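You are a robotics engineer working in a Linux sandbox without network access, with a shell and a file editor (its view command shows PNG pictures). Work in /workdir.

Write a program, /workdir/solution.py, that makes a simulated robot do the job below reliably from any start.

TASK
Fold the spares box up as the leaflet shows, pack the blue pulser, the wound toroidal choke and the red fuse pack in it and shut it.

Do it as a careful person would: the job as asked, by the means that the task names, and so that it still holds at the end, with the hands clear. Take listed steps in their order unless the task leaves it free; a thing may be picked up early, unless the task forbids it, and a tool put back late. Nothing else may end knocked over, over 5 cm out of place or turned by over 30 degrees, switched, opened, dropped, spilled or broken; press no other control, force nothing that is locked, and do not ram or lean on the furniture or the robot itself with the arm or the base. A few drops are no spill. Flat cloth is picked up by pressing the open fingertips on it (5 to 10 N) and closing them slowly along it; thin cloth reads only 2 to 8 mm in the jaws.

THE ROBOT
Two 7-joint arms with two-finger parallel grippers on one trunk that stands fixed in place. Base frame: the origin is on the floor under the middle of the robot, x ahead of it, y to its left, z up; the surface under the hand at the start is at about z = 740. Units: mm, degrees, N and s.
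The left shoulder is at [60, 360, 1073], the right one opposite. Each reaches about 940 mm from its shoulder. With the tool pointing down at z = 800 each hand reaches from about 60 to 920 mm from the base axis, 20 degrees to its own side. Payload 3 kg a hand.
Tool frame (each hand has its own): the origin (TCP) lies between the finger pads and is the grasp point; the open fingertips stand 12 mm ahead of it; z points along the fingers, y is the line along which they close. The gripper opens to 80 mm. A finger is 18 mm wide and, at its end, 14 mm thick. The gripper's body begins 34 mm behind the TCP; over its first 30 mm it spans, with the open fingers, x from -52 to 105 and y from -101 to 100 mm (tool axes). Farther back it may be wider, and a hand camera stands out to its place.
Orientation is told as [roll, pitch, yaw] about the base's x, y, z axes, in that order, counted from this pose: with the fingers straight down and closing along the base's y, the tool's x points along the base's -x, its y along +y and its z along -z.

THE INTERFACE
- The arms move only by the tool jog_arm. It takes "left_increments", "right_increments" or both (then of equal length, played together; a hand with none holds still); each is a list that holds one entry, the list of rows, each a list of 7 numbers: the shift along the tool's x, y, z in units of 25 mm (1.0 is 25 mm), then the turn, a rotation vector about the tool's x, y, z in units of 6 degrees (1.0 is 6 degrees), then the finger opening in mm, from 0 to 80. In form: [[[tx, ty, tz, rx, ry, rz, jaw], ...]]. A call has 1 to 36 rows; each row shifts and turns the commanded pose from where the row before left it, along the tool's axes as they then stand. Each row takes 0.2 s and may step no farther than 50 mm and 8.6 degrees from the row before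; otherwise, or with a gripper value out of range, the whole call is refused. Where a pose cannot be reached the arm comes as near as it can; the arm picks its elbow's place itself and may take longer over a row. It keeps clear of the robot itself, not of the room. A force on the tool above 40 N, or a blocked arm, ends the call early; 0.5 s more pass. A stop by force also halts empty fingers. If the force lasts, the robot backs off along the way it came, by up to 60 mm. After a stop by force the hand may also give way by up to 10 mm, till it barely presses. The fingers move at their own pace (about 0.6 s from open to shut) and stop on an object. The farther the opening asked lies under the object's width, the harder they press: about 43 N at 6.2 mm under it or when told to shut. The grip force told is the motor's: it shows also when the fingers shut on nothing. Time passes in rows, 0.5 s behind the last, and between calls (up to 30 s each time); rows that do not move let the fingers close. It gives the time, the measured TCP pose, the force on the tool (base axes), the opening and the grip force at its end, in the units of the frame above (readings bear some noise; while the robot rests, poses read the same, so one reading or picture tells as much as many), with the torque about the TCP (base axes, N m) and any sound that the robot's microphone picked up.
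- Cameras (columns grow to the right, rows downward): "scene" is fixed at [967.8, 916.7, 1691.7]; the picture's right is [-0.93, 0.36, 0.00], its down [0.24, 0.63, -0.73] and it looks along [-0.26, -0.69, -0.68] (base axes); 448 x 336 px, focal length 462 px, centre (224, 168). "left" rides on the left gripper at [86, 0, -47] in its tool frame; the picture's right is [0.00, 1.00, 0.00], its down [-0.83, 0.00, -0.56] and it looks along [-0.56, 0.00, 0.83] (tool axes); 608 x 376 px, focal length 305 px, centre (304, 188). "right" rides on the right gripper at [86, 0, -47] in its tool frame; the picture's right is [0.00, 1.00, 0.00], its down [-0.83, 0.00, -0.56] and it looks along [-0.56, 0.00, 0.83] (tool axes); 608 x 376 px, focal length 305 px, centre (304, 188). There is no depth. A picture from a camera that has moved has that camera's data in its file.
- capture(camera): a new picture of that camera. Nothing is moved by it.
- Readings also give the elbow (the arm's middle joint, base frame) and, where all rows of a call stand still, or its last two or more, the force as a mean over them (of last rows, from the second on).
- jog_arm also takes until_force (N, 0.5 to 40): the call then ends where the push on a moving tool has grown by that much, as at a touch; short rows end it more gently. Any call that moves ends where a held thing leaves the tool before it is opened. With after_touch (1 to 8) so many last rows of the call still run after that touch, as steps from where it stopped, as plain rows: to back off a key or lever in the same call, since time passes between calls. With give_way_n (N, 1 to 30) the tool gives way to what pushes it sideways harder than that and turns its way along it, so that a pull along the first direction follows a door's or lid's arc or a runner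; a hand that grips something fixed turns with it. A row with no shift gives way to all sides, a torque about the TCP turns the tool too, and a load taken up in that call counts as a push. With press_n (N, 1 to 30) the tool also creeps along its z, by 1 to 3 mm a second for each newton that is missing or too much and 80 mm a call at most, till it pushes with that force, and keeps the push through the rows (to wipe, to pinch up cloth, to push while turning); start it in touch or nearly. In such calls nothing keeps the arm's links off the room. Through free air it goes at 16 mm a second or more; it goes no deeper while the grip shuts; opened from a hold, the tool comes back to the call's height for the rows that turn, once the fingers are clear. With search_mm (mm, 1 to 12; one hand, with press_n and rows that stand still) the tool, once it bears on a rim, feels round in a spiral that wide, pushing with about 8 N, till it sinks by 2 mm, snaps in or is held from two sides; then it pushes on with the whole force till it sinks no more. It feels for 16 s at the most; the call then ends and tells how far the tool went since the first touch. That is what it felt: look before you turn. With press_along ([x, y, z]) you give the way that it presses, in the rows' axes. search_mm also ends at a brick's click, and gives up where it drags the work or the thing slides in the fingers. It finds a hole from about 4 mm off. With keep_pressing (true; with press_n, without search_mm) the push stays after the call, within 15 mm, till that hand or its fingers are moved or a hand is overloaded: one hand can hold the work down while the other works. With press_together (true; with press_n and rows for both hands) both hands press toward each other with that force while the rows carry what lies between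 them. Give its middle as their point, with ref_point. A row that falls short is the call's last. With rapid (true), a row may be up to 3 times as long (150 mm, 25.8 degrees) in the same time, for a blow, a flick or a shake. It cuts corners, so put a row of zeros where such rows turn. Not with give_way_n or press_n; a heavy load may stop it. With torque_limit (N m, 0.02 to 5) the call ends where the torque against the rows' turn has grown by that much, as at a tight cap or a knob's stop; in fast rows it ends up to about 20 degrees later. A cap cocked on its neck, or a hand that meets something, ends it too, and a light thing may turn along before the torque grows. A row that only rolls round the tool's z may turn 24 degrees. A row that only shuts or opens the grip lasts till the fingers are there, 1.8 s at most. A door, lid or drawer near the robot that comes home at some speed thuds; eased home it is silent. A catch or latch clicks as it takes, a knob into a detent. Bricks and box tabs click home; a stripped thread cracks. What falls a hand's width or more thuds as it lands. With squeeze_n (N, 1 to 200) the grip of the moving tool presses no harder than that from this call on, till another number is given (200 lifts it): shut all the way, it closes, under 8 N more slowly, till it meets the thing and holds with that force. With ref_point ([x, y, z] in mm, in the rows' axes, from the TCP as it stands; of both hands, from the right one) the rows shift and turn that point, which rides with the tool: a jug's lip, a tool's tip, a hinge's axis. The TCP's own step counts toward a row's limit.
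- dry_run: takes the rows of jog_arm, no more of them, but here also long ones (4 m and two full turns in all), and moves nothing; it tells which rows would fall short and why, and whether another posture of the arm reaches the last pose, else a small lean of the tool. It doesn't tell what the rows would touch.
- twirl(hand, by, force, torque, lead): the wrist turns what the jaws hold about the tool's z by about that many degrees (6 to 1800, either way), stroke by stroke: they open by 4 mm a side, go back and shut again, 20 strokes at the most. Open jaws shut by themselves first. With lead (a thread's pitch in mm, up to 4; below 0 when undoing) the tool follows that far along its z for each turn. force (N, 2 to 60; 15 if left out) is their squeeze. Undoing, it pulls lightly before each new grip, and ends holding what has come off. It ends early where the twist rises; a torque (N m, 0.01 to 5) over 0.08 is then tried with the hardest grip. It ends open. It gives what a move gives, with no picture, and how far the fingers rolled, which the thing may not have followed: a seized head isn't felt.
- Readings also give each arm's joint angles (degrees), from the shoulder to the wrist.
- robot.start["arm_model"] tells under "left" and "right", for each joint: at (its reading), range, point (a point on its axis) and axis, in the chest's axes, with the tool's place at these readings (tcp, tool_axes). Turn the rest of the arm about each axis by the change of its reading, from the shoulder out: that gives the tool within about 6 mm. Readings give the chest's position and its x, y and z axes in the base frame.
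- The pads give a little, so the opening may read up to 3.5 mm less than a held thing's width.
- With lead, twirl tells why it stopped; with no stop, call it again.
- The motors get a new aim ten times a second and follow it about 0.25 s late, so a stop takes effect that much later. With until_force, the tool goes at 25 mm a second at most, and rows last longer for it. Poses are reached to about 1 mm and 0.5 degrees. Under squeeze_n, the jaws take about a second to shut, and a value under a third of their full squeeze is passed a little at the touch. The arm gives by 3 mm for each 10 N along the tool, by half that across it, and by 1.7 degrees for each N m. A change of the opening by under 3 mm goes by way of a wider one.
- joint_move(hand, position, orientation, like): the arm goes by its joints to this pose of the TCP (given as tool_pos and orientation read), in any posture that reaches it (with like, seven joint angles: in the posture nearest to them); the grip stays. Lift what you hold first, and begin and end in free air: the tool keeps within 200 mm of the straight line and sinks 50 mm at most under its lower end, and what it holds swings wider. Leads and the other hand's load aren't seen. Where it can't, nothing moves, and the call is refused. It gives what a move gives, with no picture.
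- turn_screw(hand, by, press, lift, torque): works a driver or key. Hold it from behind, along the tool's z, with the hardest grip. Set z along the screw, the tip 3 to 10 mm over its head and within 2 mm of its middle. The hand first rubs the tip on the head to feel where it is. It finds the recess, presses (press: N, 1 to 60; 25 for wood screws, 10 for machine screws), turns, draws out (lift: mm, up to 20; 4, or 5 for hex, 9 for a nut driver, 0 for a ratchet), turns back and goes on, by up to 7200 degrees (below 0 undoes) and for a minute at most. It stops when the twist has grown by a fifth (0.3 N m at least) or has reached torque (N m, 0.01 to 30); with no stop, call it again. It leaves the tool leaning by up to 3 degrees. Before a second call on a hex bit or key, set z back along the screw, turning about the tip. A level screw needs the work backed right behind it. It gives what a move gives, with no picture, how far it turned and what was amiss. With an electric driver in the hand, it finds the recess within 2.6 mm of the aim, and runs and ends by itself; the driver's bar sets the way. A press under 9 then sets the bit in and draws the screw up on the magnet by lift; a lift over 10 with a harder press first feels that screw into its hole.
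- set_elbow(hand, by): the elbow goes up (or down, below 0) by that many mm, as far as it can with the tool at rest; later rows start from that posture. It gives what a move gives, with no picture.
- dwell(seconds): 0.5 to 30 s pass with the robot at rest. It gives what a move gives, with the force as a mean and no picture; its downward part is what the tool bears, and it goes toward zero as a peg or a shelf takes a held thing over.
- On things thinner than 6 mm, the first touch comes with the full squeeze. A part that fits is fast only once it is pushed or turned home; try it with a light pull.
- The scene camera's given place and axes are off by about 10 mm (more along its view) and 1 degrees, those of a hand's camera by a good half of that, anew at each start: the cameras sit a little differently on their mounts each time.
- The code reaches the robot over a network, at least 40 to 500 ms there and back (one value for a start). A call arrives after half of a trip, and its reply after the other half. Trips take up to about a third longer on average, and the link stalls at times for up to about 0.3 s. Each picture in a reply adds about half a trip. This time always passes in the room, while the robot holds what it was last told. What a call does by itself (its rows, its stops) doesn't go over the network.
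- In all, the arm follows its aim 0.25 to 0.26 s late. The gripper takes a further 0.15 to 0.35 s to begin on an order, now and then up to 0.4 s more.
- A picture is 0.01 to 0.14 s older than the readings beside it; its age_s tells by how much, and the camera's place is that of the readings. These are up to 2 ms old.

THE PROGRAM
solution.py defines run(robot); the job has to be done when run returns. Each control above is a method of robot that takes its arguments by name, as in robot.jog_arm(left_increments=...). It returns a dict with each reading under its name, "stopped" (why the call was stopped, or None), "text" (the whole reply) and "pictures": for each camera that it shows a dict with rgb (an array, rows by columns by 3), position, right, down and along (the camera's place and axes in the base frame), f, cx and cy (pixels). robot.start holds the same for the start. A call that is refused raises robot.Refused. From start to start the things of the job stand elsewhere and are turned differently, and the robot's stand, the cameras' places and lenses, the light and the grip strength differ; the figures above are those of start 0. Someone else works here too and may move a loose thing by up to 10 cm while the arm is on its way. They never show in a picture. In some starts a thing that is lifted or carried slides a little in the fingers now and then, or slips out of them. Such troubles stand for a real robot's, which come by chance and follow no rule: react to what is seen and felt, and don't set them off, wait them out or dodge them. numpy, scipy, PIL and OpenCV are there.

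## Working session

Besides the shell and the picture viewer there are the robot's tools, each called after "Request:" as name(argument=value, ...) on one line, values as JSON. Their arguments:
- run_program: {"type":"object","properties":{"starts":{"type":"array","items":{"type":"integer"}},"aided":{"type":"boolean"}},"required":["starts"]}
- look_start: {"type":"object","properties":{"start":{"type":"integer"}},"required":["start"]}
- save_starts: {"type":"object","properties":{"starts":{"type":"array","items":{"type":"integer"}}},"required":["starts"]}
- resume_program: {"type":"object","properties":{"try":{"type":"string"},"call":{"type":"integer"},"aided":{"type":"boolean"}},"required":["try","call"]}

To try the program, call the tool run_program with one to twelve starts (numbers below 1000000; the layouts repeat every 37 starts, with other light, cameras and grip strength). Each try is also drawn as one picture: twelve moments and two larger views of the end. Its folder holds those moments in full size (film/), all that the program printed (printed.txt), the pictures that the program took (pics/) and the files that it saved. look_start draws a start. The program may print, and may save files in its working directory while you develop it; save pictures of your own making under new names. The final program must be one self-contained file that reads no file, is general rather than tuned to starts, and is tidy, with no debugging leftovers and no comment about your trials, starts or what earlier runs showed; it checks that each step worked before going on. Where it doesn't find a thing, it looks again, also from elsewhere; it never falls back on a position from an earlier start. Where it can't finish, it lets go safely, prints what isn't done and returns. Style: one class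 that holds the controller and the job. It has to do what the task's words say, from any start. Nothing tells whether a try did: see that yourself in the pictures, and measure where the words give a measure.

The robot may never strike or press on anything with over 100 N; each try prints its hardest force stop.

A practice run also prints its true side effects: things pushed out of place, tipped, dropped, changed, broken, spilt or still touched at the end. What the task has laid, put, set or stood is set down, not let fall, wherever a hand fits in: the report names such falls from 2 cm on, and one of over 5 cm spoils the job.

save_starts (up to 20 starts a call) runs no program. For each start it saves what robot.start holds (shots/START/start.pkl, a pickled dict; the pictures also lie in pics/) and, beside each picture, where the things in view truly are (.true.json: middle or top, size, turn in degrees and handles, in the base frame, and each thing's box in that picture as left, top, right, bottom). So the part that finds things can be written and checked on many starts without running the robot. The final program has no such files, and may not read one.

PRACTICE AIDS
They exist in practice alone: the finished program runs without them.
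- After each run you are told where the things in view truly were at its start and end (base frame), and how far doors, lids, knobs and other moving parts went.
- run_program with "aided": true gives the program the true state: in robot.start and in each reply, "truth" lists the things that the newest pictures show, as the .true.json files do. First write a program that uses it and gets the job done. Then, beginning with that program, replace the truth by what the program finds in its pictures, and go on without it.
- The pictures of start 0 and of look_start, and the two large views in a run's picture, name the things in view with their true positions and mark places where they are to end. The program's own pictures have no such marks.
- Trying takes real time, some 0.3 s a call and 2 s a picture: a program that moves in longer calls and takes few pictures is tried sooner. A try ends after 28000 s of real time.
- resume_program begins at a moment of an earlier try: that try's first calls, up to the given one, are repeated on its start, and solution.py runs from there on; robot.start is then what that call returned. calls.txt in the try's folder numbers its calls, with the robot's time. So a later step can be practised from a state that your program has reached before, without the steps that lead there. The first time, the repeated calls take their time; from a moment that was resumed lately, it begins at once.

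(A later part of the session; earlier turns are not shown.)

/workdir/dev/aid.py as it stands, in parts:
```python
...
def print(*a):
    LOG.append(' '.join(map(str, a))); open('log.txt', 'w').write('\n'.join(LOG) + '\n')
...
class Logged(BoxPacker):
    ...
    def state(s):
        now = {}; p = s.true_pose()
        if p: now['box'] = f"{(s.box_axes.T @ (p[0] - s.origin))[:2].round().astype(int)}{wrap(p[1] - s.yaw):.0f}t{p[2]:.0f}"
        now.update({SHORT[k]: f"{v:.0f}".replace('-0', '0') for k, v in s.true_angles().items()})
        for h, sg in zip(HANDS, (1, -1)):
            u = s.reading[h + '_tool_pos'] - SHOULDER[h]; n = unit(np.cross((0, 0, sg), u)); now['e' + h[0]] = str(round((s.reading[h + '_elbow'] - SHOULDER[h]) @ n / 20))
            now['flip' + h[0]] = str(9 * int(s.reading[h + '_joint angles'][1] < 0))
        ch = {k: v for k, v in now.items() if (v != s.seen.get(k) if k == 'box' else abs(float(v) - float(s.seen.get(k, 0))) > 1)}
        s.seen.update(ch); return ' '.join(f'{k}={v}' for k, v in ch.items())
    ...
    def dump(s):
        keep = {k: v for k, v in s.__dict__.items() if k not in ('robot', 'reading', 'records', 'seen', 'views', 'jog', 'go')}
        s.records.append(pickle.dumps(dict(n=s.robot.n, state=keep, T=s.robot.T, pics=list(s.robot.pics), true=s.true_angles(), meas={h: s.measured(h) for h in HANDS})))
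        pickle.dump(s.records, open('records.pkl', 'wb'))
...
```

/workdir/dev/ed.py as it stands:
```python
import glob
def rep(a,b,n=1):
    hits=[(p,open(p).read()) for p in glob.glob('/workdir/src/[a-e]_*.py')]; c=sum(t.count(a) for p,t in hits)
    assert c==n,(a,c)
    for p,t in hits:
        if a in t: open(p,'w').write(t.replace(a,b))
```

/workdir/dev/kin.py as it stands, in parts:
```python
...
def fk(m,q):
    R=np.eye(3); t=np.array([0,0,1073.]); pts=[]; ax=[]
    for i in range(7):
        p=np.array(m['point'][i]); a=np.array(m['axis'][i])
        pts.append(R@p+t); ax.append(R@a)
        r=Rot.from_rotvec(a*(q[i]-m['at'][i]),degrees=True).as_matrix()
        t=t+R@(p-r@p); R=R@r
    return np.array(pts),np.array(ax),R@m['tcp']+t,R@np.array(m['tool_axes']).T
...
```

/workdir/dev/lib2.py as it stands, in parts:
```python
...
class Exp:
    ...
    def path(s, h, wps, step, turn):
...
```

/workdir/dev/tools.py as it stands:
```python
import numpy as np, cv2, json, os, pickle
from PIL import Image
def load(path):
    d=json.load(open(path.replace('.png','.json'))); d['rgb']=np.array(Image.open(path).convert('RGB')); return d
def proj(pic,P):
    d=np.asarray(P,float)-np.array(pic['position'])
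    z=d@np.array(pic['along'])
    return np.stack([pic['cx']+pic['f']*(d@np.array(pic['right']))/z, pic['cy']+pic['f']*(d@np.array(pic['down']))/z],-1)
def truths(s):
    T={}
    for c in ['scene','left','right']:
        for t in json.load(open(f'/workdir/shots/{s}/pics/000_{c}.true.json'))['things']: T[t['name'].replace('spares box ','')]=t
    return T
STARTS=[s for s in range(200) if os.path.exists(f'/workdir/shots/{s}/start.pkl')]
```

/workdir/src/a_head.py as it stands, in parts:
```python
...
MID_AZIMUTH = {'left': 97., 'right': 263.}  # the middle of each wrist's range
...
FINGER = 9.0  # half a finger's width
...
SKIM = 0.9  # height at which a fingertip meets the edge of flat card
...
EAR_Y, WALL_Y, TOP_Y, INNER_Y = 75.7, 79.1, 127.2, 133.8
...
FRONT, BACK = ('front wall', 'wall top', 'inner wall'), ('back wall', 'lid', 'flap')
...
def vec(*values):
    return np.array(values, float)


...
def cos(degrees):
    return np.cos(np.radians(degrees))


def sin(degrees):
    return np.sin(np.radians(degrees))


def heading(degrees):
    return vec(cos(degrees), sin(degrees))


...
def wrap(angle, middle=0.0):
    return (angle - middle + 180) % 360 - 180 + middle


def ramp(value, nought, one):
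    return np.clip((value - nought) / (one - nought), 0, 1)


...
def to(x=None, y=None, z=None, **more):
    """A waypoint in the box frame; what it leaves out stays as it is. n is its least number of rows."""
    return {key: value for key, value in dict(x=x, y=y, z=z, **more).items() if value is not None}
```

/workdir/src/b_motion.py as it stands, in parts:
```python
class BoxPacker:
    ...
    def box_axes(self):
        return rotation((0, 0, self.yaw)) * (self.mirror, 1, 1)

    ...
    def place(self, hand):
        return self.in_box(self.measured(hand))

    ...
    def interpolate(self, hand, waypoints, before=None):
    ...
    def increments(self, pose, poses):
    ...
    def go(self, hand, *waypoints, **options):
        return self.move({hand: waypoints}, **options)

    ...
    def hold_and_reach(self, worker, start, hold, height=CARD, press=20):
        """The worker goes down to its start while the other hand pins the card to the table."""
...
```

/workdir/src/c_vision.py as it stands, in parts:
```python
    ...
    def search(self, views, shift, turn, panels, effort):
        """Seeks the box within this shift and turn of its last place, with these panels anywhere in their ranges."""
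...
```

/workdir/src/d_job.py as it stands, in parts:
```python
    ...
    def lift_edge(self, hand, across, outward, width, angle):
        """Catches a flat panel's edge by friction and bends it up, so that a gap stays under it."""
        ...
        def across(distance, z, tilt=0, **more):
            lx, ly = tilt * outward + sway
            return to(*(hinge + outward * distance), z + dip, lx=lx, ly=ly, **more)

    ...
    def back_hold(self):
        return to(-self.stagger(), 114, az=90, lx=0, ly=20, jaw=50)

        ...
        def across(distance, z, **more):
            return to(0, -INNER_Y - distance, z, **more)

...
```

```bash
cd /workdir && dev/G 081_start35 68 76 200; for s in 11 13 17 20 22 25 32; do echo; n=$(grep -m1 curl_front runs/081_start$s/log.txt | cut -d' ' -f1 | tr -d '#'); dev/G 081_start$s $((n-4)) $((n)) 150; done
```

```text
#68 fit q0.83 err[-0.1 0.1 0.7] 
#68 part pack True [2.4 0.1 -0.2] least0.86
#69 station t188 A[-43.8 115.4 130.] F[0 0 1] w50 B[-1.2 -193.8 129.3] F[0 0 0] w12 | box=[0 0]-1t0
#70 hold_and_reach t191 B[0.6 -193.3 1.6] F[0 0 -1] w12 A[-44.8 113.3 5.8] F[-2 3 20] w51 | box=[0 1]-1t0
#71 skim_table t192 B[0.4 -193.7 0.2] F[0 0 0] w11 | 
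#72 bear_on t194 B[2.4 -187.5 3.] F[1 -12 0] w12 | box=[1 0]-1t0
#73 lift_edge t196 B[1.4 -168.1 39.9] F[2 -8 5] w11 | box=[2 1]-1t0 WT=32 IW=23
#74 lift_edge t199 B[0.2 -196.2 1.9] F[1 0 0] w12 | box=[1 -3]-1t0 WT=12 IW=7
#75 curl_front t205 B[-0.3 -160.7 55.4] F[0 1 -1] w12 | WT=64
#76 rise t207 A[-45.5 110.1 128.1] F[-1 0 0] w50 B[-1. -159.8 130.] F[0 0 0] w12 | box=[2 -2]-1t0

#78 bear_on t208 B[1.7 -186.3 0.7] F[0 -10 2] w12 | box=[1 2]0t0
#79 bear_on t210 B[2.1 -185.3 0.7] F[1 -13 3] w12 | box=[2 4]0t0
#80 lift_edge t213 B[2.2 -166.2 39.7] F[-2 -11 8] w12 | box=[1 4]0t0 WT=16 IW=38
#81 lift_edge t215 B[0.7 -196.9 2.4] F[1 0 0] w12 | box=[1 -1]0t0 WT=2 IW=14
#82 curl_front t222 B[-0.9 -161.3 55.5] F[0 0 0] w12 | WT=4 IW=71

#66 bear_on t182 B[1.4 -184.1 0.4] F[1 -9 0] w12 | box=[1 5]1t0
#67 bear_on t184 B[1.8 -183.1 0.3] F[2 -14 4] w12 | box=[1 6]1t0
#68 lift_edge t186 B[0.2 -164. 37.1] F[1 -8 5] w12 | box=[0 8]1t0 WT=19 IW=34
#69 lift_edge t189 B[1.4 -196.9 2.4] F[-1 -1 0] w12 | box=[1 -2]1t0 WT=5 IW=13
#70 curl_front t195 B[3.4 -160.8 53.8] F[0 -2 0] w12 | IW=72

#76 hold_and_reach t189 B[-1.6 -194.5 0.8] F[0 0 0] w12 A[-14.7 113.8 5.8] F[-6 -3 24] w49 | 
#77 bear_on t190 B[-0.4 -186.7 0.6] F[0 -11 2] w12 | box=[1 2]0t0
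#78 lift_edge t193 B[-0. -168.2 38.8] F[2 -10 7] w12 | box=[1 3]0t0 WT=19 IW=32
#79 lift_edge t195 B[-0.8 -196.5 3.3] F[-1 0 0] w12 | box=[1 0]0t0 WT=4 IW=11
#80 curl_front t201 B[-1.3 -161.6 54.4] F[-1 -1 0] w12 | WT=6 IW=70

#66 bear_on t177 B[0.4 -183.5 0.6] F[1 -6 1] w12 | box=[4 5]-0t0
#67 bear_on t179 B[0.7 -182.3 0.8] F[1 -9 0] w12 | box=[3 7]-0t0
#68 lift_edge t181 B[0.4 -163.3 39.7] F[4 -12 10] w12 | box=[4 8]-0t0 WT=21 IW=32
#69 lift_edge t183 B[1.1 -197.5 3.] F[1 0 -1] w12 | box=[4 0]-0t0 WT=6 IW=12
#70 curl_front t190 B[-0.8 -163.2 55.7] F[0 0 0] w12 | IW=68

#67 bear_on t188 B[0.5 -184.8 0.3] F[1 -9 3] w12 | box=[2 4]-1t0
#68 bear_on t190 B[1.2 -183.8 0.5] F[1 -11 2] w12 | box=[2 5]0t0
#69 lift_edge t192 B[0.5 -162.5 38.1] F[0 -7 5] w12 | box=[2 7]0t0 WT=18 IW=38
#70 lift_edge t194 B[-1.3 -197.6 2.4] F[1 0 0] w12 | box=[2 -1]0t0 WT=5 IW=16
#71 curl_front t201 B[-0.2 -162.7 54.5] F[0 0 0] w12 | IW=70

#67 bear_on t198 B[0.9 -185.7 0.5] F[1 -9 1] w11 | box=[2 3]0t0
#68 bear_on t200 B[0.7 -184.3 0.3] F[-1 -11 0] w11 | box=[2 5]0t0
#69 lift_edge t203 B[1. -166.3 38.9] F[2 -13 11] w11 | box=[2 6]0t0 WT=18 IW=34
#70 lift_edge t205 B[0.8 -197.3 2.4] F[0 0 0] w11 | box=[2 -1]0t0 WT=5 IW=13
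#71 curl_front t212 B[0.9 -162. 55.] F[0 0 1] w11 | IW=72

#68 hold_and_reach t181 B[-0.6 -193.9 0.9] F[-1 -1 0] w12 A[-14.5 114. 5.9] F[-6 0 22] w50 | 
#69 bear_on t183 B[-0.9 -187.5 1.] F[1 -11 0] w12 | box=[1 1]1t0
#70 lift_edge t185 B[-0.3 -168.6 39.7] F[-3 -11 7] w12 | box=[1 2]1t0 WT=20 IW=32
#71 lift_edge t187 B[-0.9 -197.1 2.7] F[0 -1 0] w12 | box=[1 -1]1t0 WT=4 IW=11
#72 curl_front t194 B[0.3 -162.4 55.] F[0 1 1] w12 | WT=6 IW=69
```

```bash
cd /workdir && python3 - <<'E'
import re,glob
for d in sorted(glob.glob('runs/081*')):
    st={'el':0,'er':0,'flipl':0,'flipr':0}; o=[]
    for l in open(d+'/log.txt'):
        st.update({k:int(v) for k,v in re.findall(r' (e[lr]|flip[lr])=(-?\d+)',l)})
        if ' station ' in l: o.append(dict(st))
        if l.startswith('yaw'): print(d[-7:],l[:40].strip())
    for h in 'lr': print('  ',h,' '.join(f"{s['e'+h]}{'*'*(s['flip'+h]>0)}" for s in o))
E
python3 - <<'E'
import sys; sys.path.insert(0,'/workdir/dev')
from vis import *
for st in (11,13,17,20,22,25,32,35):
    R=[pickle.loads(r) for r in pickle.load(open(f'/workdir/runs/081_start{st}/records.pkl','rb'))]; last=None; k=0
    for r in R:
        a=tuple(round(r['state']['angle'][p]) for p in FRONT)
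        if a!=last and sum(a)>30 and k<2: print(st,a,[round(r['true'][p]) for p in FRONT],end=' | '); k+=1
        last=a
    print()
E
```

```text
start11 yaw -19 [593.   60.6 740. ] left 1 err[
   l 0 0 0 0 0 4 4 2 4 4 4 4 2 2 2 2 0 0 0
   r 0 3 3 3 3 1 1 3 3 1 3 3 3 1 1 3 2 0* 0*
start13 yaw 282 [488.2  21.2 740. ] left 1 err[-
   l 0 0 0 2 0 4 4 4 4 4 4 4 4 4 1 3 3 2
   r -2* 0 2 2 1 1 1 -1 1 1* 1 -1* 7 5 8 8 -2* 2*
start17 yaw -24 [503.3  60.9 740. ] left 1 err[0
   l 0* 0* 0* 1 -1* 3 3 1 2 4 4 4 1 3 0* 3 3 0 0 0 2
   r 0* 0 2 2 2 0 2 2 2 0 0 0 -1 -3 1 1 -1 5* 5* 3* 3*
start20 yaw 247 [503.1 -36.1 740. ] right -1 err
   l 0* 0 0 0 0 0 0 0 0 0* 0 0* 3 1 5 5 5
   r 0 0 0 0 0 3 3 3 3 3 3 3 3 3 0 0 0
start22 yaw 296 [417.    5.4 740. ] left 1 err[-
   l 0* 0* 0* 1 -1* 5 5 3 4 6 6 6 3 5 2 3 6
   r -3* 0 0 0 1 1 1* 0* -1* -1* -1* -1* 3 -8* -4* -6* -6*
start25 yaw 280 [540.9 -36.7 740. ] left 1 err[-
   l 0 0 0 0 0 3 3 3 1 3 3 3 3 3 3 3 5 3 0
   r 0* 0 0 2 2 2 0 0 2 0* 0 1* 5 4 7 7 3 -6* -4*
start32 yaw -16 [547.    2.4 740. ] left 1 err[-
   l 0 0 0 2 0 4 4 2 4 4 4 4 2 2 1 1 1 2 2 2
   r 0 2 2 2 2 0 2 2 2 0 0 2 0 -2 1 1 1 2* -2* 4
start35 yaw 68 [563.5 -85.3 740. ] left -1 err[-
   l 0 0 0 2 2 -1 -1 -1 -1 -1 -1 -1 -1 -1
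   r 0 0 0 0 1 4 4 4 4 4 1 1 1 1
11 (1, 9, 66) [0, 4, 71] | 11 (40, 8, 42) [41, 3, 44] | 
13 (3, 14, 58) [1, 6, 72] | 13 (38, 3, 48) [41, 5, 43] | 
17 (3, 9, 64) [1, 6, 69] | 17 (36, 6, 51) [43, 5, 40] | 
20 (3, 8, 65) [1, 7, 68] | 20 (39, 10, 41) [40, 6, 43] | 
22 (3, 11, 63) [0, 6, 70] | 22 (35, 6, 52) [42, 5, 40] | 
25 (3, 9, 68) [1, 6, 72] | 25 (39, 22, 28) [39, 5, 45] | 
32 (1, 9, 66) [1, 6, 69] | 32 (40, 11, 36) [43, 6, 38] | 
35 (4, 13, 60) [1, 63, 8] | 35 (42, 28, 24) [45, 44, 0] | 
```

```bash
cd /workdir && dev/G 081_start22 92 112 120 | grep -E 'station|slide|fit'; cat > /tmp/e.py <<'E'
import sys; sys.path.insert(0,'/workdir/dev')
from ed import rep
rep('''    def lift_edge(self, hand, across, outward, width, angle):
        """Catches a flat panel's edge by friction and bends it up, so that a gap stays under it."""''','''    def lift_edge(self, hand, across, outward, width, angle, crush=0):
        """Catches a flat panel's edge by friction and bends it up, so that a gap stays under it.

        The finger's arc shrinks by crush on the way, which drives the crease down onto the table.
        """''')
rep('''            arc = np.r_[2, 5, 8, 12, np.linspace(17, angle, 4)]
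            self.go(hand, *(across(FINGER + width * cos(a) - depth, SKIM + width * sin(a)) for a in arc))
''','''            arc = [(width - crush * ramp(a, 8, 40)) * heading(a) for a in (2, 5, 8, 12, *range(17, angle + 1, 7))]
            self.go(hand, *(across(FINGER + out - depth, SKIM + up) for out, up in arc))
''')
rep("self.lift_edge(hand, across, vec(0, -1), width, 52)","self.lift_edge(hand, across, vec(0, -1), width, 66, crush=5)")
rep('''        self.hold_and_reach(hand, start, self.back_hold())
        if now < 12:''','''        self.hold_and_reach(hand, start, self.back_hold(), press=25)
        if now < 12:''')
E
python3 /tmp/e.py; sed -i "s/meas={h: s.measured(h) for h in HANDS})/meas={h: s.measured(h) for h in HANDS}, q={h: s.reading[h + '_joint angles'] for h in HANDS})/; s/now\['flip' + h\[0\]\] = str(9 \* int(s.reading\[h + '_joint angles'\]\[1\] < 0))/now['flip' + h[0]] = str(9 * int(abs(s.reading[h + '_joint angles'][2]) > 80))/" dev/aid.py
dev/mk 's.curl_front()' Logged 081_start35 68
```

```text
#96 fit q0.77 err[0.3 -0. 0.] 
#97 station t263 A[-69.8 129.6 130.2] F[0 0 0] w50 B[-0.5 -75.3 129.9] F[0 -1 1] w50 | box=[0 0]-0t0
#98 slide_tray t270 B[-0.4 -157.8 20.9] F[-1 1 1] w50 | box=[-1 -81]-0t0 WT=86
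#101 fit q0.74 err[-1.5 -0.4 -0.] 
#102 station t280 A[-16.5 331.1 131.4] F[0 0 -1] w0 B[11.9 172.7 128.8] F[1 0 0] w60 | box=[0 2]0t0
#111 fit q0.83 err[1. 0.1 0.6] 
#112 station t308 A[-132.6 199.6 128.9] F[1 0 0] w30 B[46.7 192.1 128.6] F[0 -1 0] w60 | box=[0 -1]-1t0
```

Request:
resume_program(try="081_start35", call=68, aided=true)

```text
start 35: the program ran to its end; ended at 204 s after 7 calls; force stops 0; side effects: kitbox back is still touched; picture: runs/082_start35/film.png
truly, at the start (base frame, mm): spares box middle [564.0, -86.0, 741.0], turned 68.0 degrees; blue pulser middle [800.0, -240.0, 750.0], turned -124.0 degrees; spares box inside top [562.0, -85.0, 743.0], turned 68.0 degrees; wound toroidal choke middle [384.0, -225.0, 750.0], turned -16.0 degrees; red fuse pack middle [494.0, -259.0, 750.0], turned 123.0 degrees; leaflet middle [556.0, -417.0, 873.0], turned -176.0 degrees; spares box right lid wing middle [411.0, 80.0, 741.0], turned to 0.0 degrees (shut 90.0, open 0.0); spares box lid middle [378.0, -9.0, 741.0], turned to 0.0 degrees (shut 90.0, open 0.0); spares box right back ear middle [509.0, 51.0, 741.0], turned to 0.0 degrees (shut 90.0, open 0.0); spares box back wall middle [468.0, -47.0, 741.0], turned to -0.0 degrees (shut 90.0, open 0.0); spares box lid flap middle [291.0, 26.0, 741.0], turned to -0.0 degrees (shut 90.0, open 0.0); spares box left lid wing middle [338.0, -96.0, 741.0], turned to 0.0 degrees (shut 90.0, open 0.0); spares box left back ear middle [429.0, -144.0, 741.0], turned to 0.0 degrees (shut 90.0, open 0.0); spares box right side middle [604.0, 12.0, 741.0], turned to 0.0 degrees (shut 90.0, open 0.0); spares box left front ear middle [620.0, -224.0, 741.0], turned to -0.0 degrees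 (shut 90.0, open 0.0); spares box left side middle [523.0, -184.0, 741.0], turned to -0.0 degrees (shut 90.0, open 0.0)
truly, at the end (base frame, mm): spares box middle [569.0, -86.0, 742.0], turned 67.0 degrees; blue pulser middle [800.0, -240.0, 750.0], turned -124.0 degrees; spares box inside top [567.0, -86.0, 743.0], turned 67.0 degrees; wound toroidal choke middle [384.0, -225.0, 750.0], turned -16.0 degrees; red fuse pack middle [494.0, -259.0, 750.0], turned 123.0 degrees; spares box right back ear middle [520.0, -1.0, 770.0], turned to 84.5 degrees (shut 90.0, open 0.0); spares box inner wall middle [697.0, -141.0, 766.0], turned to 73.1 degrees (shut 90.0, open 0.0); spares box back wall middle [474.0, -46.0, 741.0], turned to -0.1 degrees (shut 90.0, open 0.0); spares box wall top middle [689.0, -137.0, 743.0], turned to 3.2 degrees (shut 90.0, open 0.0); spares box front wall middle [664.0, -127.0, 742.0], turned to 1.1 degrees (shut 90.0, open 0.0); spares box lid middle [384.0, -8.0, 742.0], turned to 0.9 degrees (shut 90.0, open 0.0); spares box right lid wing middle [418.0, 81.0, 742.0], turned to 0.1 degrees (shut 90.0, open 0.0); spares box right front ear middle [663.0, -64.0, 771.0], turned to 85.7 degrees (shut 90.0, open 0.0); spares box left front ear middle [619.0, -170.0, 771.0], turned to 84.1 degrees (shut 90.0, open 0.0); spares box left back ear middle [474.0, -111.0, 770.0], turned to 85.5 degrees (shut 90.0, open 0.0); spares box right side middle [602.0, -7.0, 765.0], turned to 78.8 degrees (shut 90.0, open 0.0)
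truly, parts that move: spares box right lid wing turns from 90 (shut) to 0 (open) degrees: 0 at the start, 0 to 0.1 on the way, 0.1 at the end; spares box lid turns from 90 (shut) to 0 (open) degrees: 0 at the start, -0.1 to 0.9 on the way, 0.9 at the end; spares box right back ear turns from 90 (shut) to 0 (open) degrees: 0 at the start, -45.3 to 88.5 on the way, 84.5 at the end; spares box back wall turns from 90 (shut) to 0 (open) degrees: -0 at the start, -0.1 to 0.1 on the way, -0.1 at the end; spares box lid flap turns from 90 (shut) to 0 (open) degrees: -0 at the start, -0 to -0 on the way, -0 at the end; spares box left lid wing turns from 90 (shut) to 0 (open) degrees: 0 at the start, 0 to 0 on the way, 0 at the end; spares box left back ear turns from 90 (shut) to 0 (open) degrees: 0 at the start, -56.9 to 89.9 on the way, 85.5 at the end; spares box right side turns from 90 (shut) to 0 (open) degrees: 0 at the start, 0 to 151.3 on the way, 78.8 at the end
```

```bash
cd /workdir && dev/G 082 0 999
```

```text
#69 station t186 A[-44.1 115.6 130.4] F[1 0 0] w50 B[-1.8 -193.2 129.6] F[0 0 0] w11 | box=[0 0]-1t0 LS=79 RS=79 LF=86 RF=84 LB=84 RB=86
#70 hold_and_reach t189 B[1.3 -193.3 1.9] F[0 0 1] w11 A[-44.5 113. 5.8] F[-2 5 26] w50 | box=[1 0]-1t0
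#71 skim_table t190 B[1. -194.2 0.6] F[0 0 0] w11 | 
#72 bear_on t192 B[2.9 -188.2 2.4] F[1 -12 1] w11 | 
#73 lift_edge t195 B[1.3 -156.2 41.2] F[0 -4 4] w11 | WT=13 IW=61
#74 lift_edge t197 B[0.4 -196.2 1.3] F[1 0 0] w11 | box=[1 -3]-1t0 WT=3 IW=28
#75 curl_front t204 B[0.2 -160.6 55.3] F[0 0 -1] w11 | IW=73
```

```bash
cd /workdir && cat > /tmp/x.py <<'E'
h='right'; L=s.reading
def show(t):
    L=s.reading; print(t,L['time_s'],np.round(L[h+'_joint angles']),np.round(L[h+'_elbow']),s.place(h),[l[:150] for l in L['text'].split('\n') if not l.startswith(('time_s','left','right','chest'))])
show('start')
q=list(L[h+'_joint angles'])
try:
    s.reading=s.robot.joint_move(hand=h,position=L[h+'_tool_pos'],orientation=L[h+'_orientation'],like=[35,20,0,q[3],0,60,wrap(s.aim[h][3]-MID_AZIMUTH[h])-45]); show('jm')
except s.robot.Refused as e: print('refused',e)
s.reading=s.robot.set_elbow(hand=h,by=100); show('up')
s.reading=s.robot.set_elbow(hand=h,by=100); show('up')
h='left'; show('l'); s.reading=s.robot.set_elbow(hand=h,by=100); show('up')
E
cat > dev/X <<'E'
#!/bin/bash
# X file class run call
cd /workdir; f=$1; shift; dev/mk "exec($(python3 -c "print(repr(open('$f').read()))"), dict(globals(), s=s))" "$@"
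E
chmod +x dev/X; dev/X /tmp/x.py Logged 081_start22 112
```

```text
(no output)
```

Request:
resume_program(try="081_start22", call=112)

```text
start 22: the program ran to its end; ended at 316 s after 4 calls; force stops 2, the hardest at 41 N; side effects: none; picture: runs/083_start22/film.png
truly, at the start (base frame, mm): spares box middle [417.0, 5.0, 741.0], turned -65.0 degrees; blue pulser middle [834.0, -250.0, 750.0], turned 176.0 degrees; spares box inside top [418.0, 6.0, 743.0], turned -65.0 degrees; wound toroidal choke middle [573.0, -161.0, 750.0], turned 178.0 degrees; red fuse pack middle [294.0, -193.0, 750.0], turned -1.0 degrees; leaflet middle [508.0, -371.0, 873.0], turned 179.0 degrees; spares box back wall middle [510.0, 50.0, 741.0], turned to -0.0 degrees (shut 90.0, open 0.0); spares box left back ear middle [464.0, 145.0, 741.0], turned to 0.0 degrees (shut 90.0, open 0.0); spares box left side middle [372.0, 101.0, 741.0], turned to 0.0 degrees (shut 90.0, open 0.0); spares box lid middle [599.0, 92.0, 741.0], turned to -0.0 degrees (shut 90.0, open 0.0); spares box right back ear middle [555.0, -46.0, 741.0], turned to 0.0 degrees (shut 90.0, open 0.0); spares box left lid wing middle [561.0, 179.0, 741.0], turned to 0.0 degrees (shut 90.0, open 0.0); spares box right side middle [462.0, -90.0, 741.0], turned to -0.0 degrees (shut 90.0, open 0.0); spares box right lid wing middle [642.0, 7.0, 741.0], turned to 0.0 degrees (shut 90.0, open 0.0); spares box front wall middle [324.0, -39.0, 741.0], turned to -0.0 degrees (shut 90.0, open 0.0); spares box left front ear middle [277.0, 56.0, 741.0], turned to -0.0 degrees (shut 90.0, open 0.0)
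truly, at the end (base frame, mm): spares box middle [357.0, -31.0, 742.0], turned -64.0 degrees; blue pulser middle [834.0, -250.0, 750.0], turned 176.0 degrees; spares box inside top [358.0, -30.0, 743.0], turned -64.0 degrees; wound toroidal choke middle [573.0, -161.0, 750.0], turned 178.0 degrees; spares box left lid wing middle [498.0, 146.0, 742.0], turned to 0.1 degrees (shut 90.0, open 0.0); spares box right lid wing middle [582.0, -25.0, 742.0], turned to 0.2 degrees (shut 90.0, open 0.0); spares box lid middle [537.0, 59.0, 741.0], turned to 0.0 degrees (shut 90.0, open 0.0); spares box lid flap middle [611.0, 95.0, 759.0], turned to 64.3 degrees (shut 90.0, open 0.0); spares box right back ear middle [451.0, -45.0, 765.0], turned to 85.1 degrees (shut 90.0, open 0.0); spares box back wall middle [449.0, 15.0, 742.0], turned to -0.0 degrees (shut 90.0, open 0.0); spares box left back ear middle [402.0, 53.0, 766.0], turned to 85.4 degrees (shut 90.0, open 0.0); spares box right side middle [393.0, -104.0, 766.0], turned to 90.1 degrees (shut 90.0, open 0.0); spares box left side middle [320.0, 43.0, 766.0], turned to 89.3 degrees (shut 90.0, open 0.0); spares box wall top middle [289.0, -64.0, 790.0], turned to 85.7 degrees (shut 90.0, open 0.0); spares box inner wall middle [292.0, -63.0, 766.0], turned to 93.4 degrees (shut 90.0, open 0.0); leaflet middle [508.0, -371.0, 873.0], turned 179.0 degrees
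truly, parts that move: spares box back wall turns from 90 (shut) to 0 (open) degrees: -0 at the start, -0.8 to 0.6 on the way, -0 at the end; spares box left back ear turns from 90 (shut) to 0 (open) degrees: 0 at the start, -51.4 to 94.5 on the way, 85.4 at the end; spares box left side turns from 90 (shut) to 0 (open) degrees: 0 at the start, 0 to 152.8 on the way, 89.3 at the end; spares box lid turns from 90 (shut) to 0 (open) degrees: -0 at the start, -0.1 to 0.7 on the way, 0 at the end; spares box right back ear turns from 90 (shut) to 0 (open) degrees: 0 at the start, -66.8 to 91.4 on the way, 85.1 at the end; spares box left lid wing turns from 90 (shut) to 0 (open) degrees: 0 at the start, 0 to 0.1 on the way, 0.1 at the end; spares box right side turns from 90 (shut) to 0 (open) degrees: -0 at the start, -0 to 157.5 on the way, 90.1 at the end; spares box right lid wing turns from 90 (shut) to 0 (open) degrees: 0 at the start, 0 to 0.2 on the way, 0.2 at the end
```

```bash
cd /workdir && cat runs/083*/log.txt
```

```text
start 308.4 [-110.  -32.  142.  112.   42.   48. -110.] [ 181. -164. 1307.] [ 47.  192.2 128.5   0.1  11.   -0.1  60. ] ['stops so far: 2, the hardest at 41 N']
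jm 312.1 [-14.  40.  52. 113. -29.  43. -64.] [ 308. -354. 1282.] [ 46.9 192.1 128.4   0.2  10.9   0.   60. ] ['stops so far: 2, the hardest at 41 N']
up 313.8 [ 16.  27.  20. 114.   3.  39. -86.] [ 258. -276. 1320.] [ 47.1 192.3 128.6   0.2  11.    0.   60. ] ['stops so far: 2, the hardest at 41 N']
up 314.8 [ 16.  27.  20. 114.   3.  39. -85.] [ 258. -276. 1320.] [ 47.2 192.4 128.7   0.1  10.9   0.   60. ] ['stops so far: 2, the hardest at 41 N']
l 314.8 [-32.   8.  54. 146. -12.  30. -31.] [ 172.  352. 1377.] [-132.4  199.6  129.2 -180.    -0.2    0.3   30.2] ['stops so far: 2, the hardest at 41 N']
up 315.8 [-32.   8.  54. 146. -12.  30. -31.] [ 172.  352. 1377.] [-132.4  199.6  129.2 -180.    -0.2    0.3   30.2] ['stops so far: 2, the hardest at 41 N']
```

View /workdir/runs/083_start22/film.png

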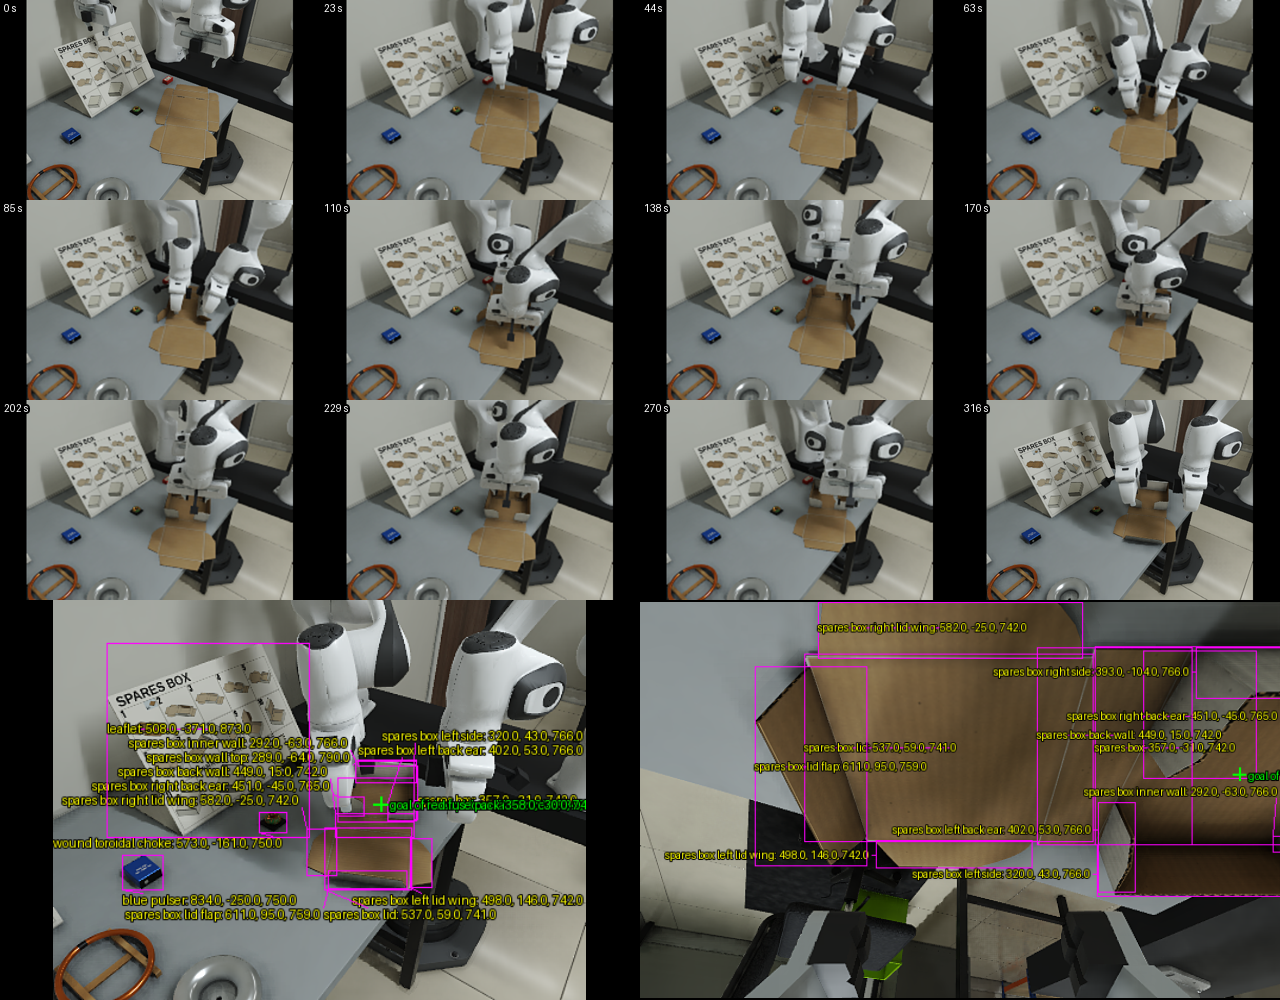

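```bash
cd /workdir && cat > /tmp/k3.py <<'E'
import sys; sys.path.insert(0,'/workdir/dev')
from kin import *
from scipy.optimize import least_squares
M=pickle.load(open(f'/workdir/shots/22/start.pkl','rb'))['arm_model']['right']
def same(q,q3):
    _,_,t,R=fk(M,q)
    f=lambda x:(lambda r:np.r_[r[2]-t,100*(r[3]-R).ravel()])(fk(M,[x[0],x[1],q3,*x[2:]]))
    x=least_squares(f,[30-q3,10,q[3],0,50,q[6]]).x; return np.array([x[0],x[1],q3,*x[2:]])
for a in ([-110,-32,142,112,42,48,-110],[-99,-25,150,147,116,2,-72],[163,-29,-126,150,44,-14,-80]):
  for q3 in (52,0,-40):
    b=same(a,q3); t0=fk(M,a)[2]; print(b,*(fk(M,q)[2]-t0 for q in np.linspace(a,b,5)[1:-1]))
E
python3 /tmp/k3.py
```

```text
[-15.  40.  52. 113. -29.  43. -65.] [ 10.  23. 200.] [ 20.  -5. 285.] [ 41. -19. 208.]
[ 35.  26.   0. 114.  17.  40. -95.] [  6.  38. 220.] [ 10.  20. 298.] [ 25.  14. 187.]
[  72.   33.  -40.  112.   43.   49. -111.] [ -2.  45. 260.] [  9.  23. 299.] [ 12.  26. 120.]
[ -6.  34.  52. 153.  71. -35. -45.] [ 47.  27. 114.] [ 59.  30. 154.] [ 47.  23. 104.]
[ 42.  19.   0. 163.  26. -17.   5.] [ 56.  21. 116.] [ 64.  33. 144.] [40. 33. 81.]
[ 92.  28. -40. 149. 111.   7. -64.] [ 32.  76. 128.] [  2. 106. 120.] [-40.  70.  17.]
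[-16.  28.  52. 151.  36. -14. -73.] [ 74.  -6. 173.] [ 84. -24. 176.] [ 52. -42.  48.]
[  41.   18.    0.  140.  101.    9. -122.] [ 55.  -1. 126.] [ 65.  -7. 170.] [ 50.  -7. 109.]
[  81.   23.  -40.  142.  103.   22. -117.] [39.  0. 97.] [ 45.   2. 137.] [ 32.   6. 100.]
```

```bash
cd /workdir && cat > /tmp/x.py <<'E'
def probe(x,r,lp,lt,sp,st):
    top=TOP_Y-WALL_Y+1.5
    P=to(-x,*(vec(WALL_Y,top)+r*heading(163)+2*heading(73)),ly=lp,lx=sp,n=4)
    T=lambda y,n:to(x,y-9*cos(lt),68-9*sin(lt),ly=-lt,lx=st,n=n)
    tr={s.lid_hand:s.interpolate(s.lid_hand,[P]),s.tray_hand:s.interpolate(s.tray_hand,[T(-135,4),T(-100,1),T(-10,9)])}
    n=max(map(len,tr.values()))
    t=s.robot.dry_run(**{h+'_increments':s.increments(s.aim[h],p+p[-1:]*(n-len(p))) for h,p in tr.items()})['text']
    m=re.search(r'\(row (\d+): ([^;]*)',t)
    print(x,r,lp,lt,sp,st,(-10-10*(n-int(m.group(1))),m.group(2)[-22:]) if m else t[:200])
    return t
print(probe(7.5,102,22,25,0,0))
for a in ((22,102,22,25,0,0),(40,102,22,25,0,0),(-22,102,22,25,0,0),(-40,102,22,25,0,0),(7.5,80,22,25,0,0),(7.5,102,30,25,0,0),(7.5,102,38,25,0,0),(7.5,102,22,33,0,0),(7.5,102,22,17,0,0),
  (7.5,102,22,25,-12,0),(7.5,102,22,25,12,0),(7.5,102,22,25,0,12),(7.5,102,22,25,0,-12),(20,88,34,28,0,0)): probe(*a)
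E
dev/X /tmp/x.py Logged 081_start32 254
```

```text
(no output)
```

Request:
resume_program(try="081_start32", call=254)

```text
start 32: the program ran to its end; ended at 562 s after 15 calls; force stops 1, the hardest at 40 N; side effects: kitbox lid is still touched; picture: runs/084_start32/film.png
truly, at the start (base frame, mm): spares box middle [547.0, 3.0, 741.0], turned -16.0 degrees; blue pulser middle [688.0, -129.0, 750.0], turned -130.0 degrees; spares box inside top [547.0, 4.0, 743.0], turned -16.0 degrees; wound toroidal choke middle [794.0, 117.0, 750.0], turned -22.0 degrees; red fuse pack middle [556.0, -258.0, 750.0], turned 1.0 degrees; spares box lid middle [603.0, 196.0, 741.0], turned to -0.0 degrees (shut 90.0, open 0.0); spares box left lid wing middle [512.0, 226.0, 741.0], turned to 0.0 degrees (shut 90.0, open 0.0); spares box back wall middle [576.0, 102.0, 741.0], turned to -0.0 degrees (shut 90.0, open 0.0); spares box left back ear middle [474.0, 131.0, 741.0], turned to 0.0 degrees (shut 90.0, open 0.0); spares box lid flap middle [629.0, 286.0, 741.0], turned to 0.0 degrees (shut 90.0, open 0.0); spares box right lid wing middle [696.0, 172.0, 741.0], turned to 0.0 degrees (shut 90.0, open 0.0); spares box right back ear middle [677.0, 72.0, 741.0], turned to 0.0 degrees (shut 90.0, open 0.0); leaflet middle [855.0, -192.0, 873.0], turned -135.0 degrees; spares box right front ear middle [619.0, -128.0, 741.0], turned to -0.0 degrees (shut 90.0, open 0.0); spares box inner wall middle [503.0, -149.0, 741.0], turned to 0.0 degrees (shut 90.0, open 0.0); spares box left side middle [445.0, 32.0, 741.0], turned to 0.0 degrees (shut 90.0, open 0.0)
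truly, at the end (base frame, mm): spares box middle [535.0, -82.0, 741.0], turned -21.0 degrees; blue pulser middle [542.0, -118.0, 753.0], turned -21.0 degrees; spares box inside top [536.0, -81.0, 743.0], turned -21.0 degrees; wound toroidal choke middle [575.0, -57.0, 753.0], turned -111.0 degrees; spares box lid middle [539.0, -73.0, 819.0], turned to 66.3 degrees (shut 90.0, open 0.0); spares box lid flap middle [509.0, -151.0, 837.0], turned to 58.0 degrees (shut 90.0, open 0.0); spares box wall top middle [508.0, -153.0, 790.0], turned to 77.9 degrees (shut 90.0, open 0.0); spares box left lid wing middle [466.0, -55.0, 803.0], turned to 98.6 degrees (shut 90.0, open 0.0); spares box front wall middle [507.0, -156.0, 766.0], turned to 89.5 degrees (shut 90.0, open 0.0); spares box inner wall middle [509.0, -150.0, 767.0], turned to 101.0 degrees (shut 90.0, open 0.0); spares box right lid wing middle [605.0, -109.0, 803.0], turned to 97.9 degrees (shut 90.0, open 0.0); spares box right front ear middle [557.0, -172.0, 766.0], turned to 89.6 degrees (shut 90.0, open 0.0); spares box left side middle [459.0, -53.0, 766.0], turned to 88.8 degrees (shut 90.0, open 0.0); spares box back wall middle [564.0, -9.0, 766.0], turned to 90.5 degrees (shut 90.0, open 0.0); spares box right side middle [611.0, -112.0, 766.0], turned to 89.6 degrees (shut 90.0, open 0.0); spares box left back ear middle [511.0, 8.0, 766.0], turned to 90.0 degrees (shut 90.0, open 0.0)
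truly, parts that move: spares box lid turns from 90 (shut) to 0 (open) degrees: -0 at the start, -1.1 to 66.4 on the way, 66.3 at the end; spares box left lid wing turns from 90 (shut) to 0 (open) degrees: 0 at the start, -0.1 to 172 on the way, 98.6 at the end; spares box back wall turns from 90 (shut) to 0 (open) degrees: -0 at the start, -0.9 to 90.5 on the way, 90.5 at the end; spares box left back ear turns from 90 (shut) to 0 (open) degrees: 0 at the start, -34.2 to 91.6 on the way, 90 at the end; spares box lid flap turns from 90 (shut) to 0 (open) degrees: 0 at the start, 0 to 89.7 on the way, 58 at the end; spares box right lid wing turns from 90 (shut) to 0 (open) degrees: 0 at the start, 0 to 170.6 on the way, 97.9 at the end; spares box right back ear turns from 90 (shut) to 0 (open) degrees: 0 at the start, -32.1 to 94 on the way, 84.7 at the end; spares box right front ear turns from 90 (shut) to 0 (open) degrees: -0 at the start, -32.1 to 90.9 on the way, 89.6 at the end
```

```bash
cd /workdir && cat runs/084*/log.txt
```

```text
7.5 102 22 25 0 0 (-90, 'uld meet the other arm')
right hand would fall short: row 6, 7, 8, 9, 10, 11, 12, 13, 14 (row 6: the arm would meet the other arm; short by 7.0 mm and 0.0 degrees; another posture of the arm reaches the last pose)
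22 102 22 25 0 0 (-60, 'uld meet the other arm')
40 102 22 25 0 0 (-20, 'uld meet the other arm')
-22 102 22 25 0 0 (-80, 'uld meet the other arm')
-40 102 22 25 0 0 (-70, 'uld meet the other arm')
7.5 80 22 25 0 0 (-80, 'uld meet the other arm')
7.5 102 30 25 0 0 (-60, 'uld meet the other arm')
7.5 102 38 25 0 0 (-30, 'uld meet the other arm')
7.5 102 22 33 0 0 (-40, 'uld meet the other arm')
7.5 102 22 17 0 0 (-80, 'uld meet the other arm')
7.5 102 22 25 -12 0 (-50, 'uld meet the other arm')
7.5 102 22 25 12 0 (-70, 'uld meet the other arm')
7.5 102 22 25 0 12 (-50, 'uld meet the other arm')
7.5 102 22 25 0 -12 (-80, 'uld meet the other arm')
20 88 34 28 0 0 (-40, 'uld meet the other arm')
```

```bash
cd /workdir && python3 - <<'E'
import sys; sys.path.insert(0,'/workdir/dev')
from vis import *
np.set_printoptions(precision=0,suppress=True,linewidth=200)
for st in (11,13,17,20,22,25,32,35):
    d=f'/workdir/runs/081_start{st}'; R=[pickle.loads(r) for r in pickle.load(open(d+'/records.pkl','rb'))]
    ns=[int(l.split()[0][1:]) for l in open(d+'/log.txt') if ' station t' in l][2:12]; o=[]; s0=None
    for n in ns:
        r=[r for r in R if r['n']==n][0]; s=BoxPacker.__new__(BoxPacker); s.__dict__.update(r['state']); s0=s0 or s
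        v=s0.box_axes.T@(s.origin-s0.origin); o.append(f"{v[0]:.0f},{v[1]:.0f},{(s.yaw-s0.yaw)*s.mirror:.0f}")
        if n==ns[3]: e=[f"{s.angle[k]:.0f}/{r['true'][k]:.0f}" for k in s.angle if 'ear' in k or 'side' in k]
    print(st,*o[1:],'|',*e)
E
```

```text
11 7,1,-1 6,0,-2 9,1,-2 9,2,-2 10,2,-2 10,2,-2 10,2,-2 12,5,-2 13,8,-2 | 85/85 89/88 -20/-20 -28/-28 -20/-20 -29/-29
13 1,1,-0 -1,3,0 0,4,0 1,4,-0 1,4,-0 1,4,-0 1,4,-0 2,8,0 3,11,0 | 87/86 88/88 -26/-25 -32/-32 -25/-25 -32/-32
17 6,1,-1 5,0,-1 8,2,-2 7,2,-2 7,2,-2 8,2,-2 7,2,-2 8,5,-2 9,8,-2 | 85/85 85/85 -22/-22 -16/-16 -22/-22 -16/-16
20 3,2,0 2,3,1 2,5,0 4,6,0 5,7,0 5,7,0 5,7,0 7,14,0 9,16,0 | 85/85 88/88 -18/-18 -30/-30 -18/-18 -31/-30
22 3,1,0 2,1,0 3,2,0 3,3,0 3,4,0 4,4,0 4,4,0 5,10,0 5,13,0 | 85/86 90/89 -25/-25 -34/-34 -25/-25 -34/-34
25 3,2,-0 2,2,0 3,4,-0 2,5,-0 3,6,-0 4,5,-0 4,4,-0 5,8,0 6,14,0 | 87/87 88/88 -26/-27 -29/-28 -27/-27 -29/-28
32 7,1,-2 6,1,-3 10,2,-3 11,2,-3 11,3,-3 11,2,-3 11,2,-3 12,4,-3 13,6,-3 | 84/84 85/84 -15/-15 -14/-14 -15/-15 -14/-14
35 1,-1,0 -1,-3,-0 -1,-4,0 -1,-5,0 -1,-4,0 -1,-5,0 -3,-6,0 -1,-4,0 -2,-6,0 | 86/86 87/87 -22/-22 -28/-28 -23/-22 -28/-28
```

```bash
cd /workdir && awk '/^#/{n=substr($1,2)+0} n>=214 && n<=240' runs/081_start25/log.txt | sed 's/  */ /g' | cut -c1-150; sed -n '216,240p' runs/081_start25/calls.txt | awk '{printf "%s:%s ", $1,$4}'; python3 - <<'E'
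import sys; sys.path.insert(0,'/workdir/dev')
from vis import *
np.set_printoptions(precision=0,suppress=True,linewidth=200)
R=[pickle.loads(r) for r in pickle.load(open('/workdir/runs/081_start25/records.pkl','rb'))]
print()
for r in R:
    if 220<r['n']<233: print(r['n'],r['meas']['right'])
print(r['state']['leaflet'],r['T']['red fuse pack']['centre'])
E
```

```text
#216 fit q0.86 err[ 1.1 -0.5 0. ] 
#216 part choke True [2.8 2.2 1.2] least0.86
#217 travel t560 B[ 40.8 -1. 260.4] F[0 1 0] w72 | box=[-1 -1]-0t0 er=1 flipr=9
#218 travel t562 B[ 68.5 -79. 261.1] F[ 0 -1 0] w72 | 
#220 travel t565 B[ 92.9 -157.8 259.8] F[0 0 0] w72 | 
#222 travel t568 B[ 100.4 -177.1 152.8] F[0 0 0] w72 | 
#223 travel t569 B[ 99.6 -175.8 83.5] F[ 0 0 -1] w72 | er=-2 flipr=0
#224 part pack True [ 0. 0. -0.3] least0.6
#225 travel t571 B[ 100.5 -177.8 199. ] F[ 0 -1 0] w72 | er=1 flipr=9
#226 travel t573 B[ 95. -86.3 199.7] F[0 0 0] w72 | 
#228 travel t576 B[ 92.9 -40.9 268.5] F[0 0 1] w72 | er=4 // the right forearm leant on something, up to 23 N
#230 travel t579 B[144.1 0.3 390.2] F[-1 0 0] w72 | 
#232 travel t582 B[207.6 58.4 509.8] F[-1 1 -1] w72 | er=2
#234 travel t585 A[-386.1 54.4 259.2] F[-1 0 0] w50 | 
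#235 travel t587 A[-245.7 -12.3 259.8] F[0 0 0] w50 | el=-2
#236 travel t588 A[-104.8 -76.2 259.9] F[-1 1 0] w50 | 
#237 travel t590 A[ 34.5 -140.2 260.8] F[0 0 0] w50 | el=1 flipl=0
#238 travel t593 A[ 172.9 -206.9 78.4] F[0 0 0] w50 | el=5
#240 part pack True [ 0.1 -1. -0.2] least0.6
216:capture 217:jog_arm 218:jog_arm 219:set_elbow 220:jog_arm 221:set_elbow 222:jog_arm 223:jog_arm 224:capture 225:jog_arm 226:jog_arm 227:set_elbow 228:jog_arm 229:set_elbow 230:jog_arm 231:set_elbow 232:jog_arm 233:set_elbow 234:jog_arm 235:jog_arm 236:jog_arm 237:jog_arm 238:jog_arm 239:set_elbow 240:capture 
222 [ 277. -202.  893.  258.    9.   41.   72.]
223 [ 278. -201.  823.  258.    9.   41.   72.]
224 [ 278. -201.  823.  258.    9.   41.   72.]
225 [ 276. -202.  939.  258.    9.   41.   72.]
226 [ 365. -179.  940.  258.    3.   14.   72.]
228 [ 409. -168. 1009.  258.   -0.   -0.   72.]
230 [ 459. -211. 1130.  258.    0.   -0.   72.]
232 [ 528. -262. 1250.  258.   -0.   -0.   72.]
[[ 756. -298.  740.]
 [ 328. -276.  740.]
 [ 321. -412. 1010.]
 [ 749. -435. 1010.]] [437.0, -31.0, 753.0]
```

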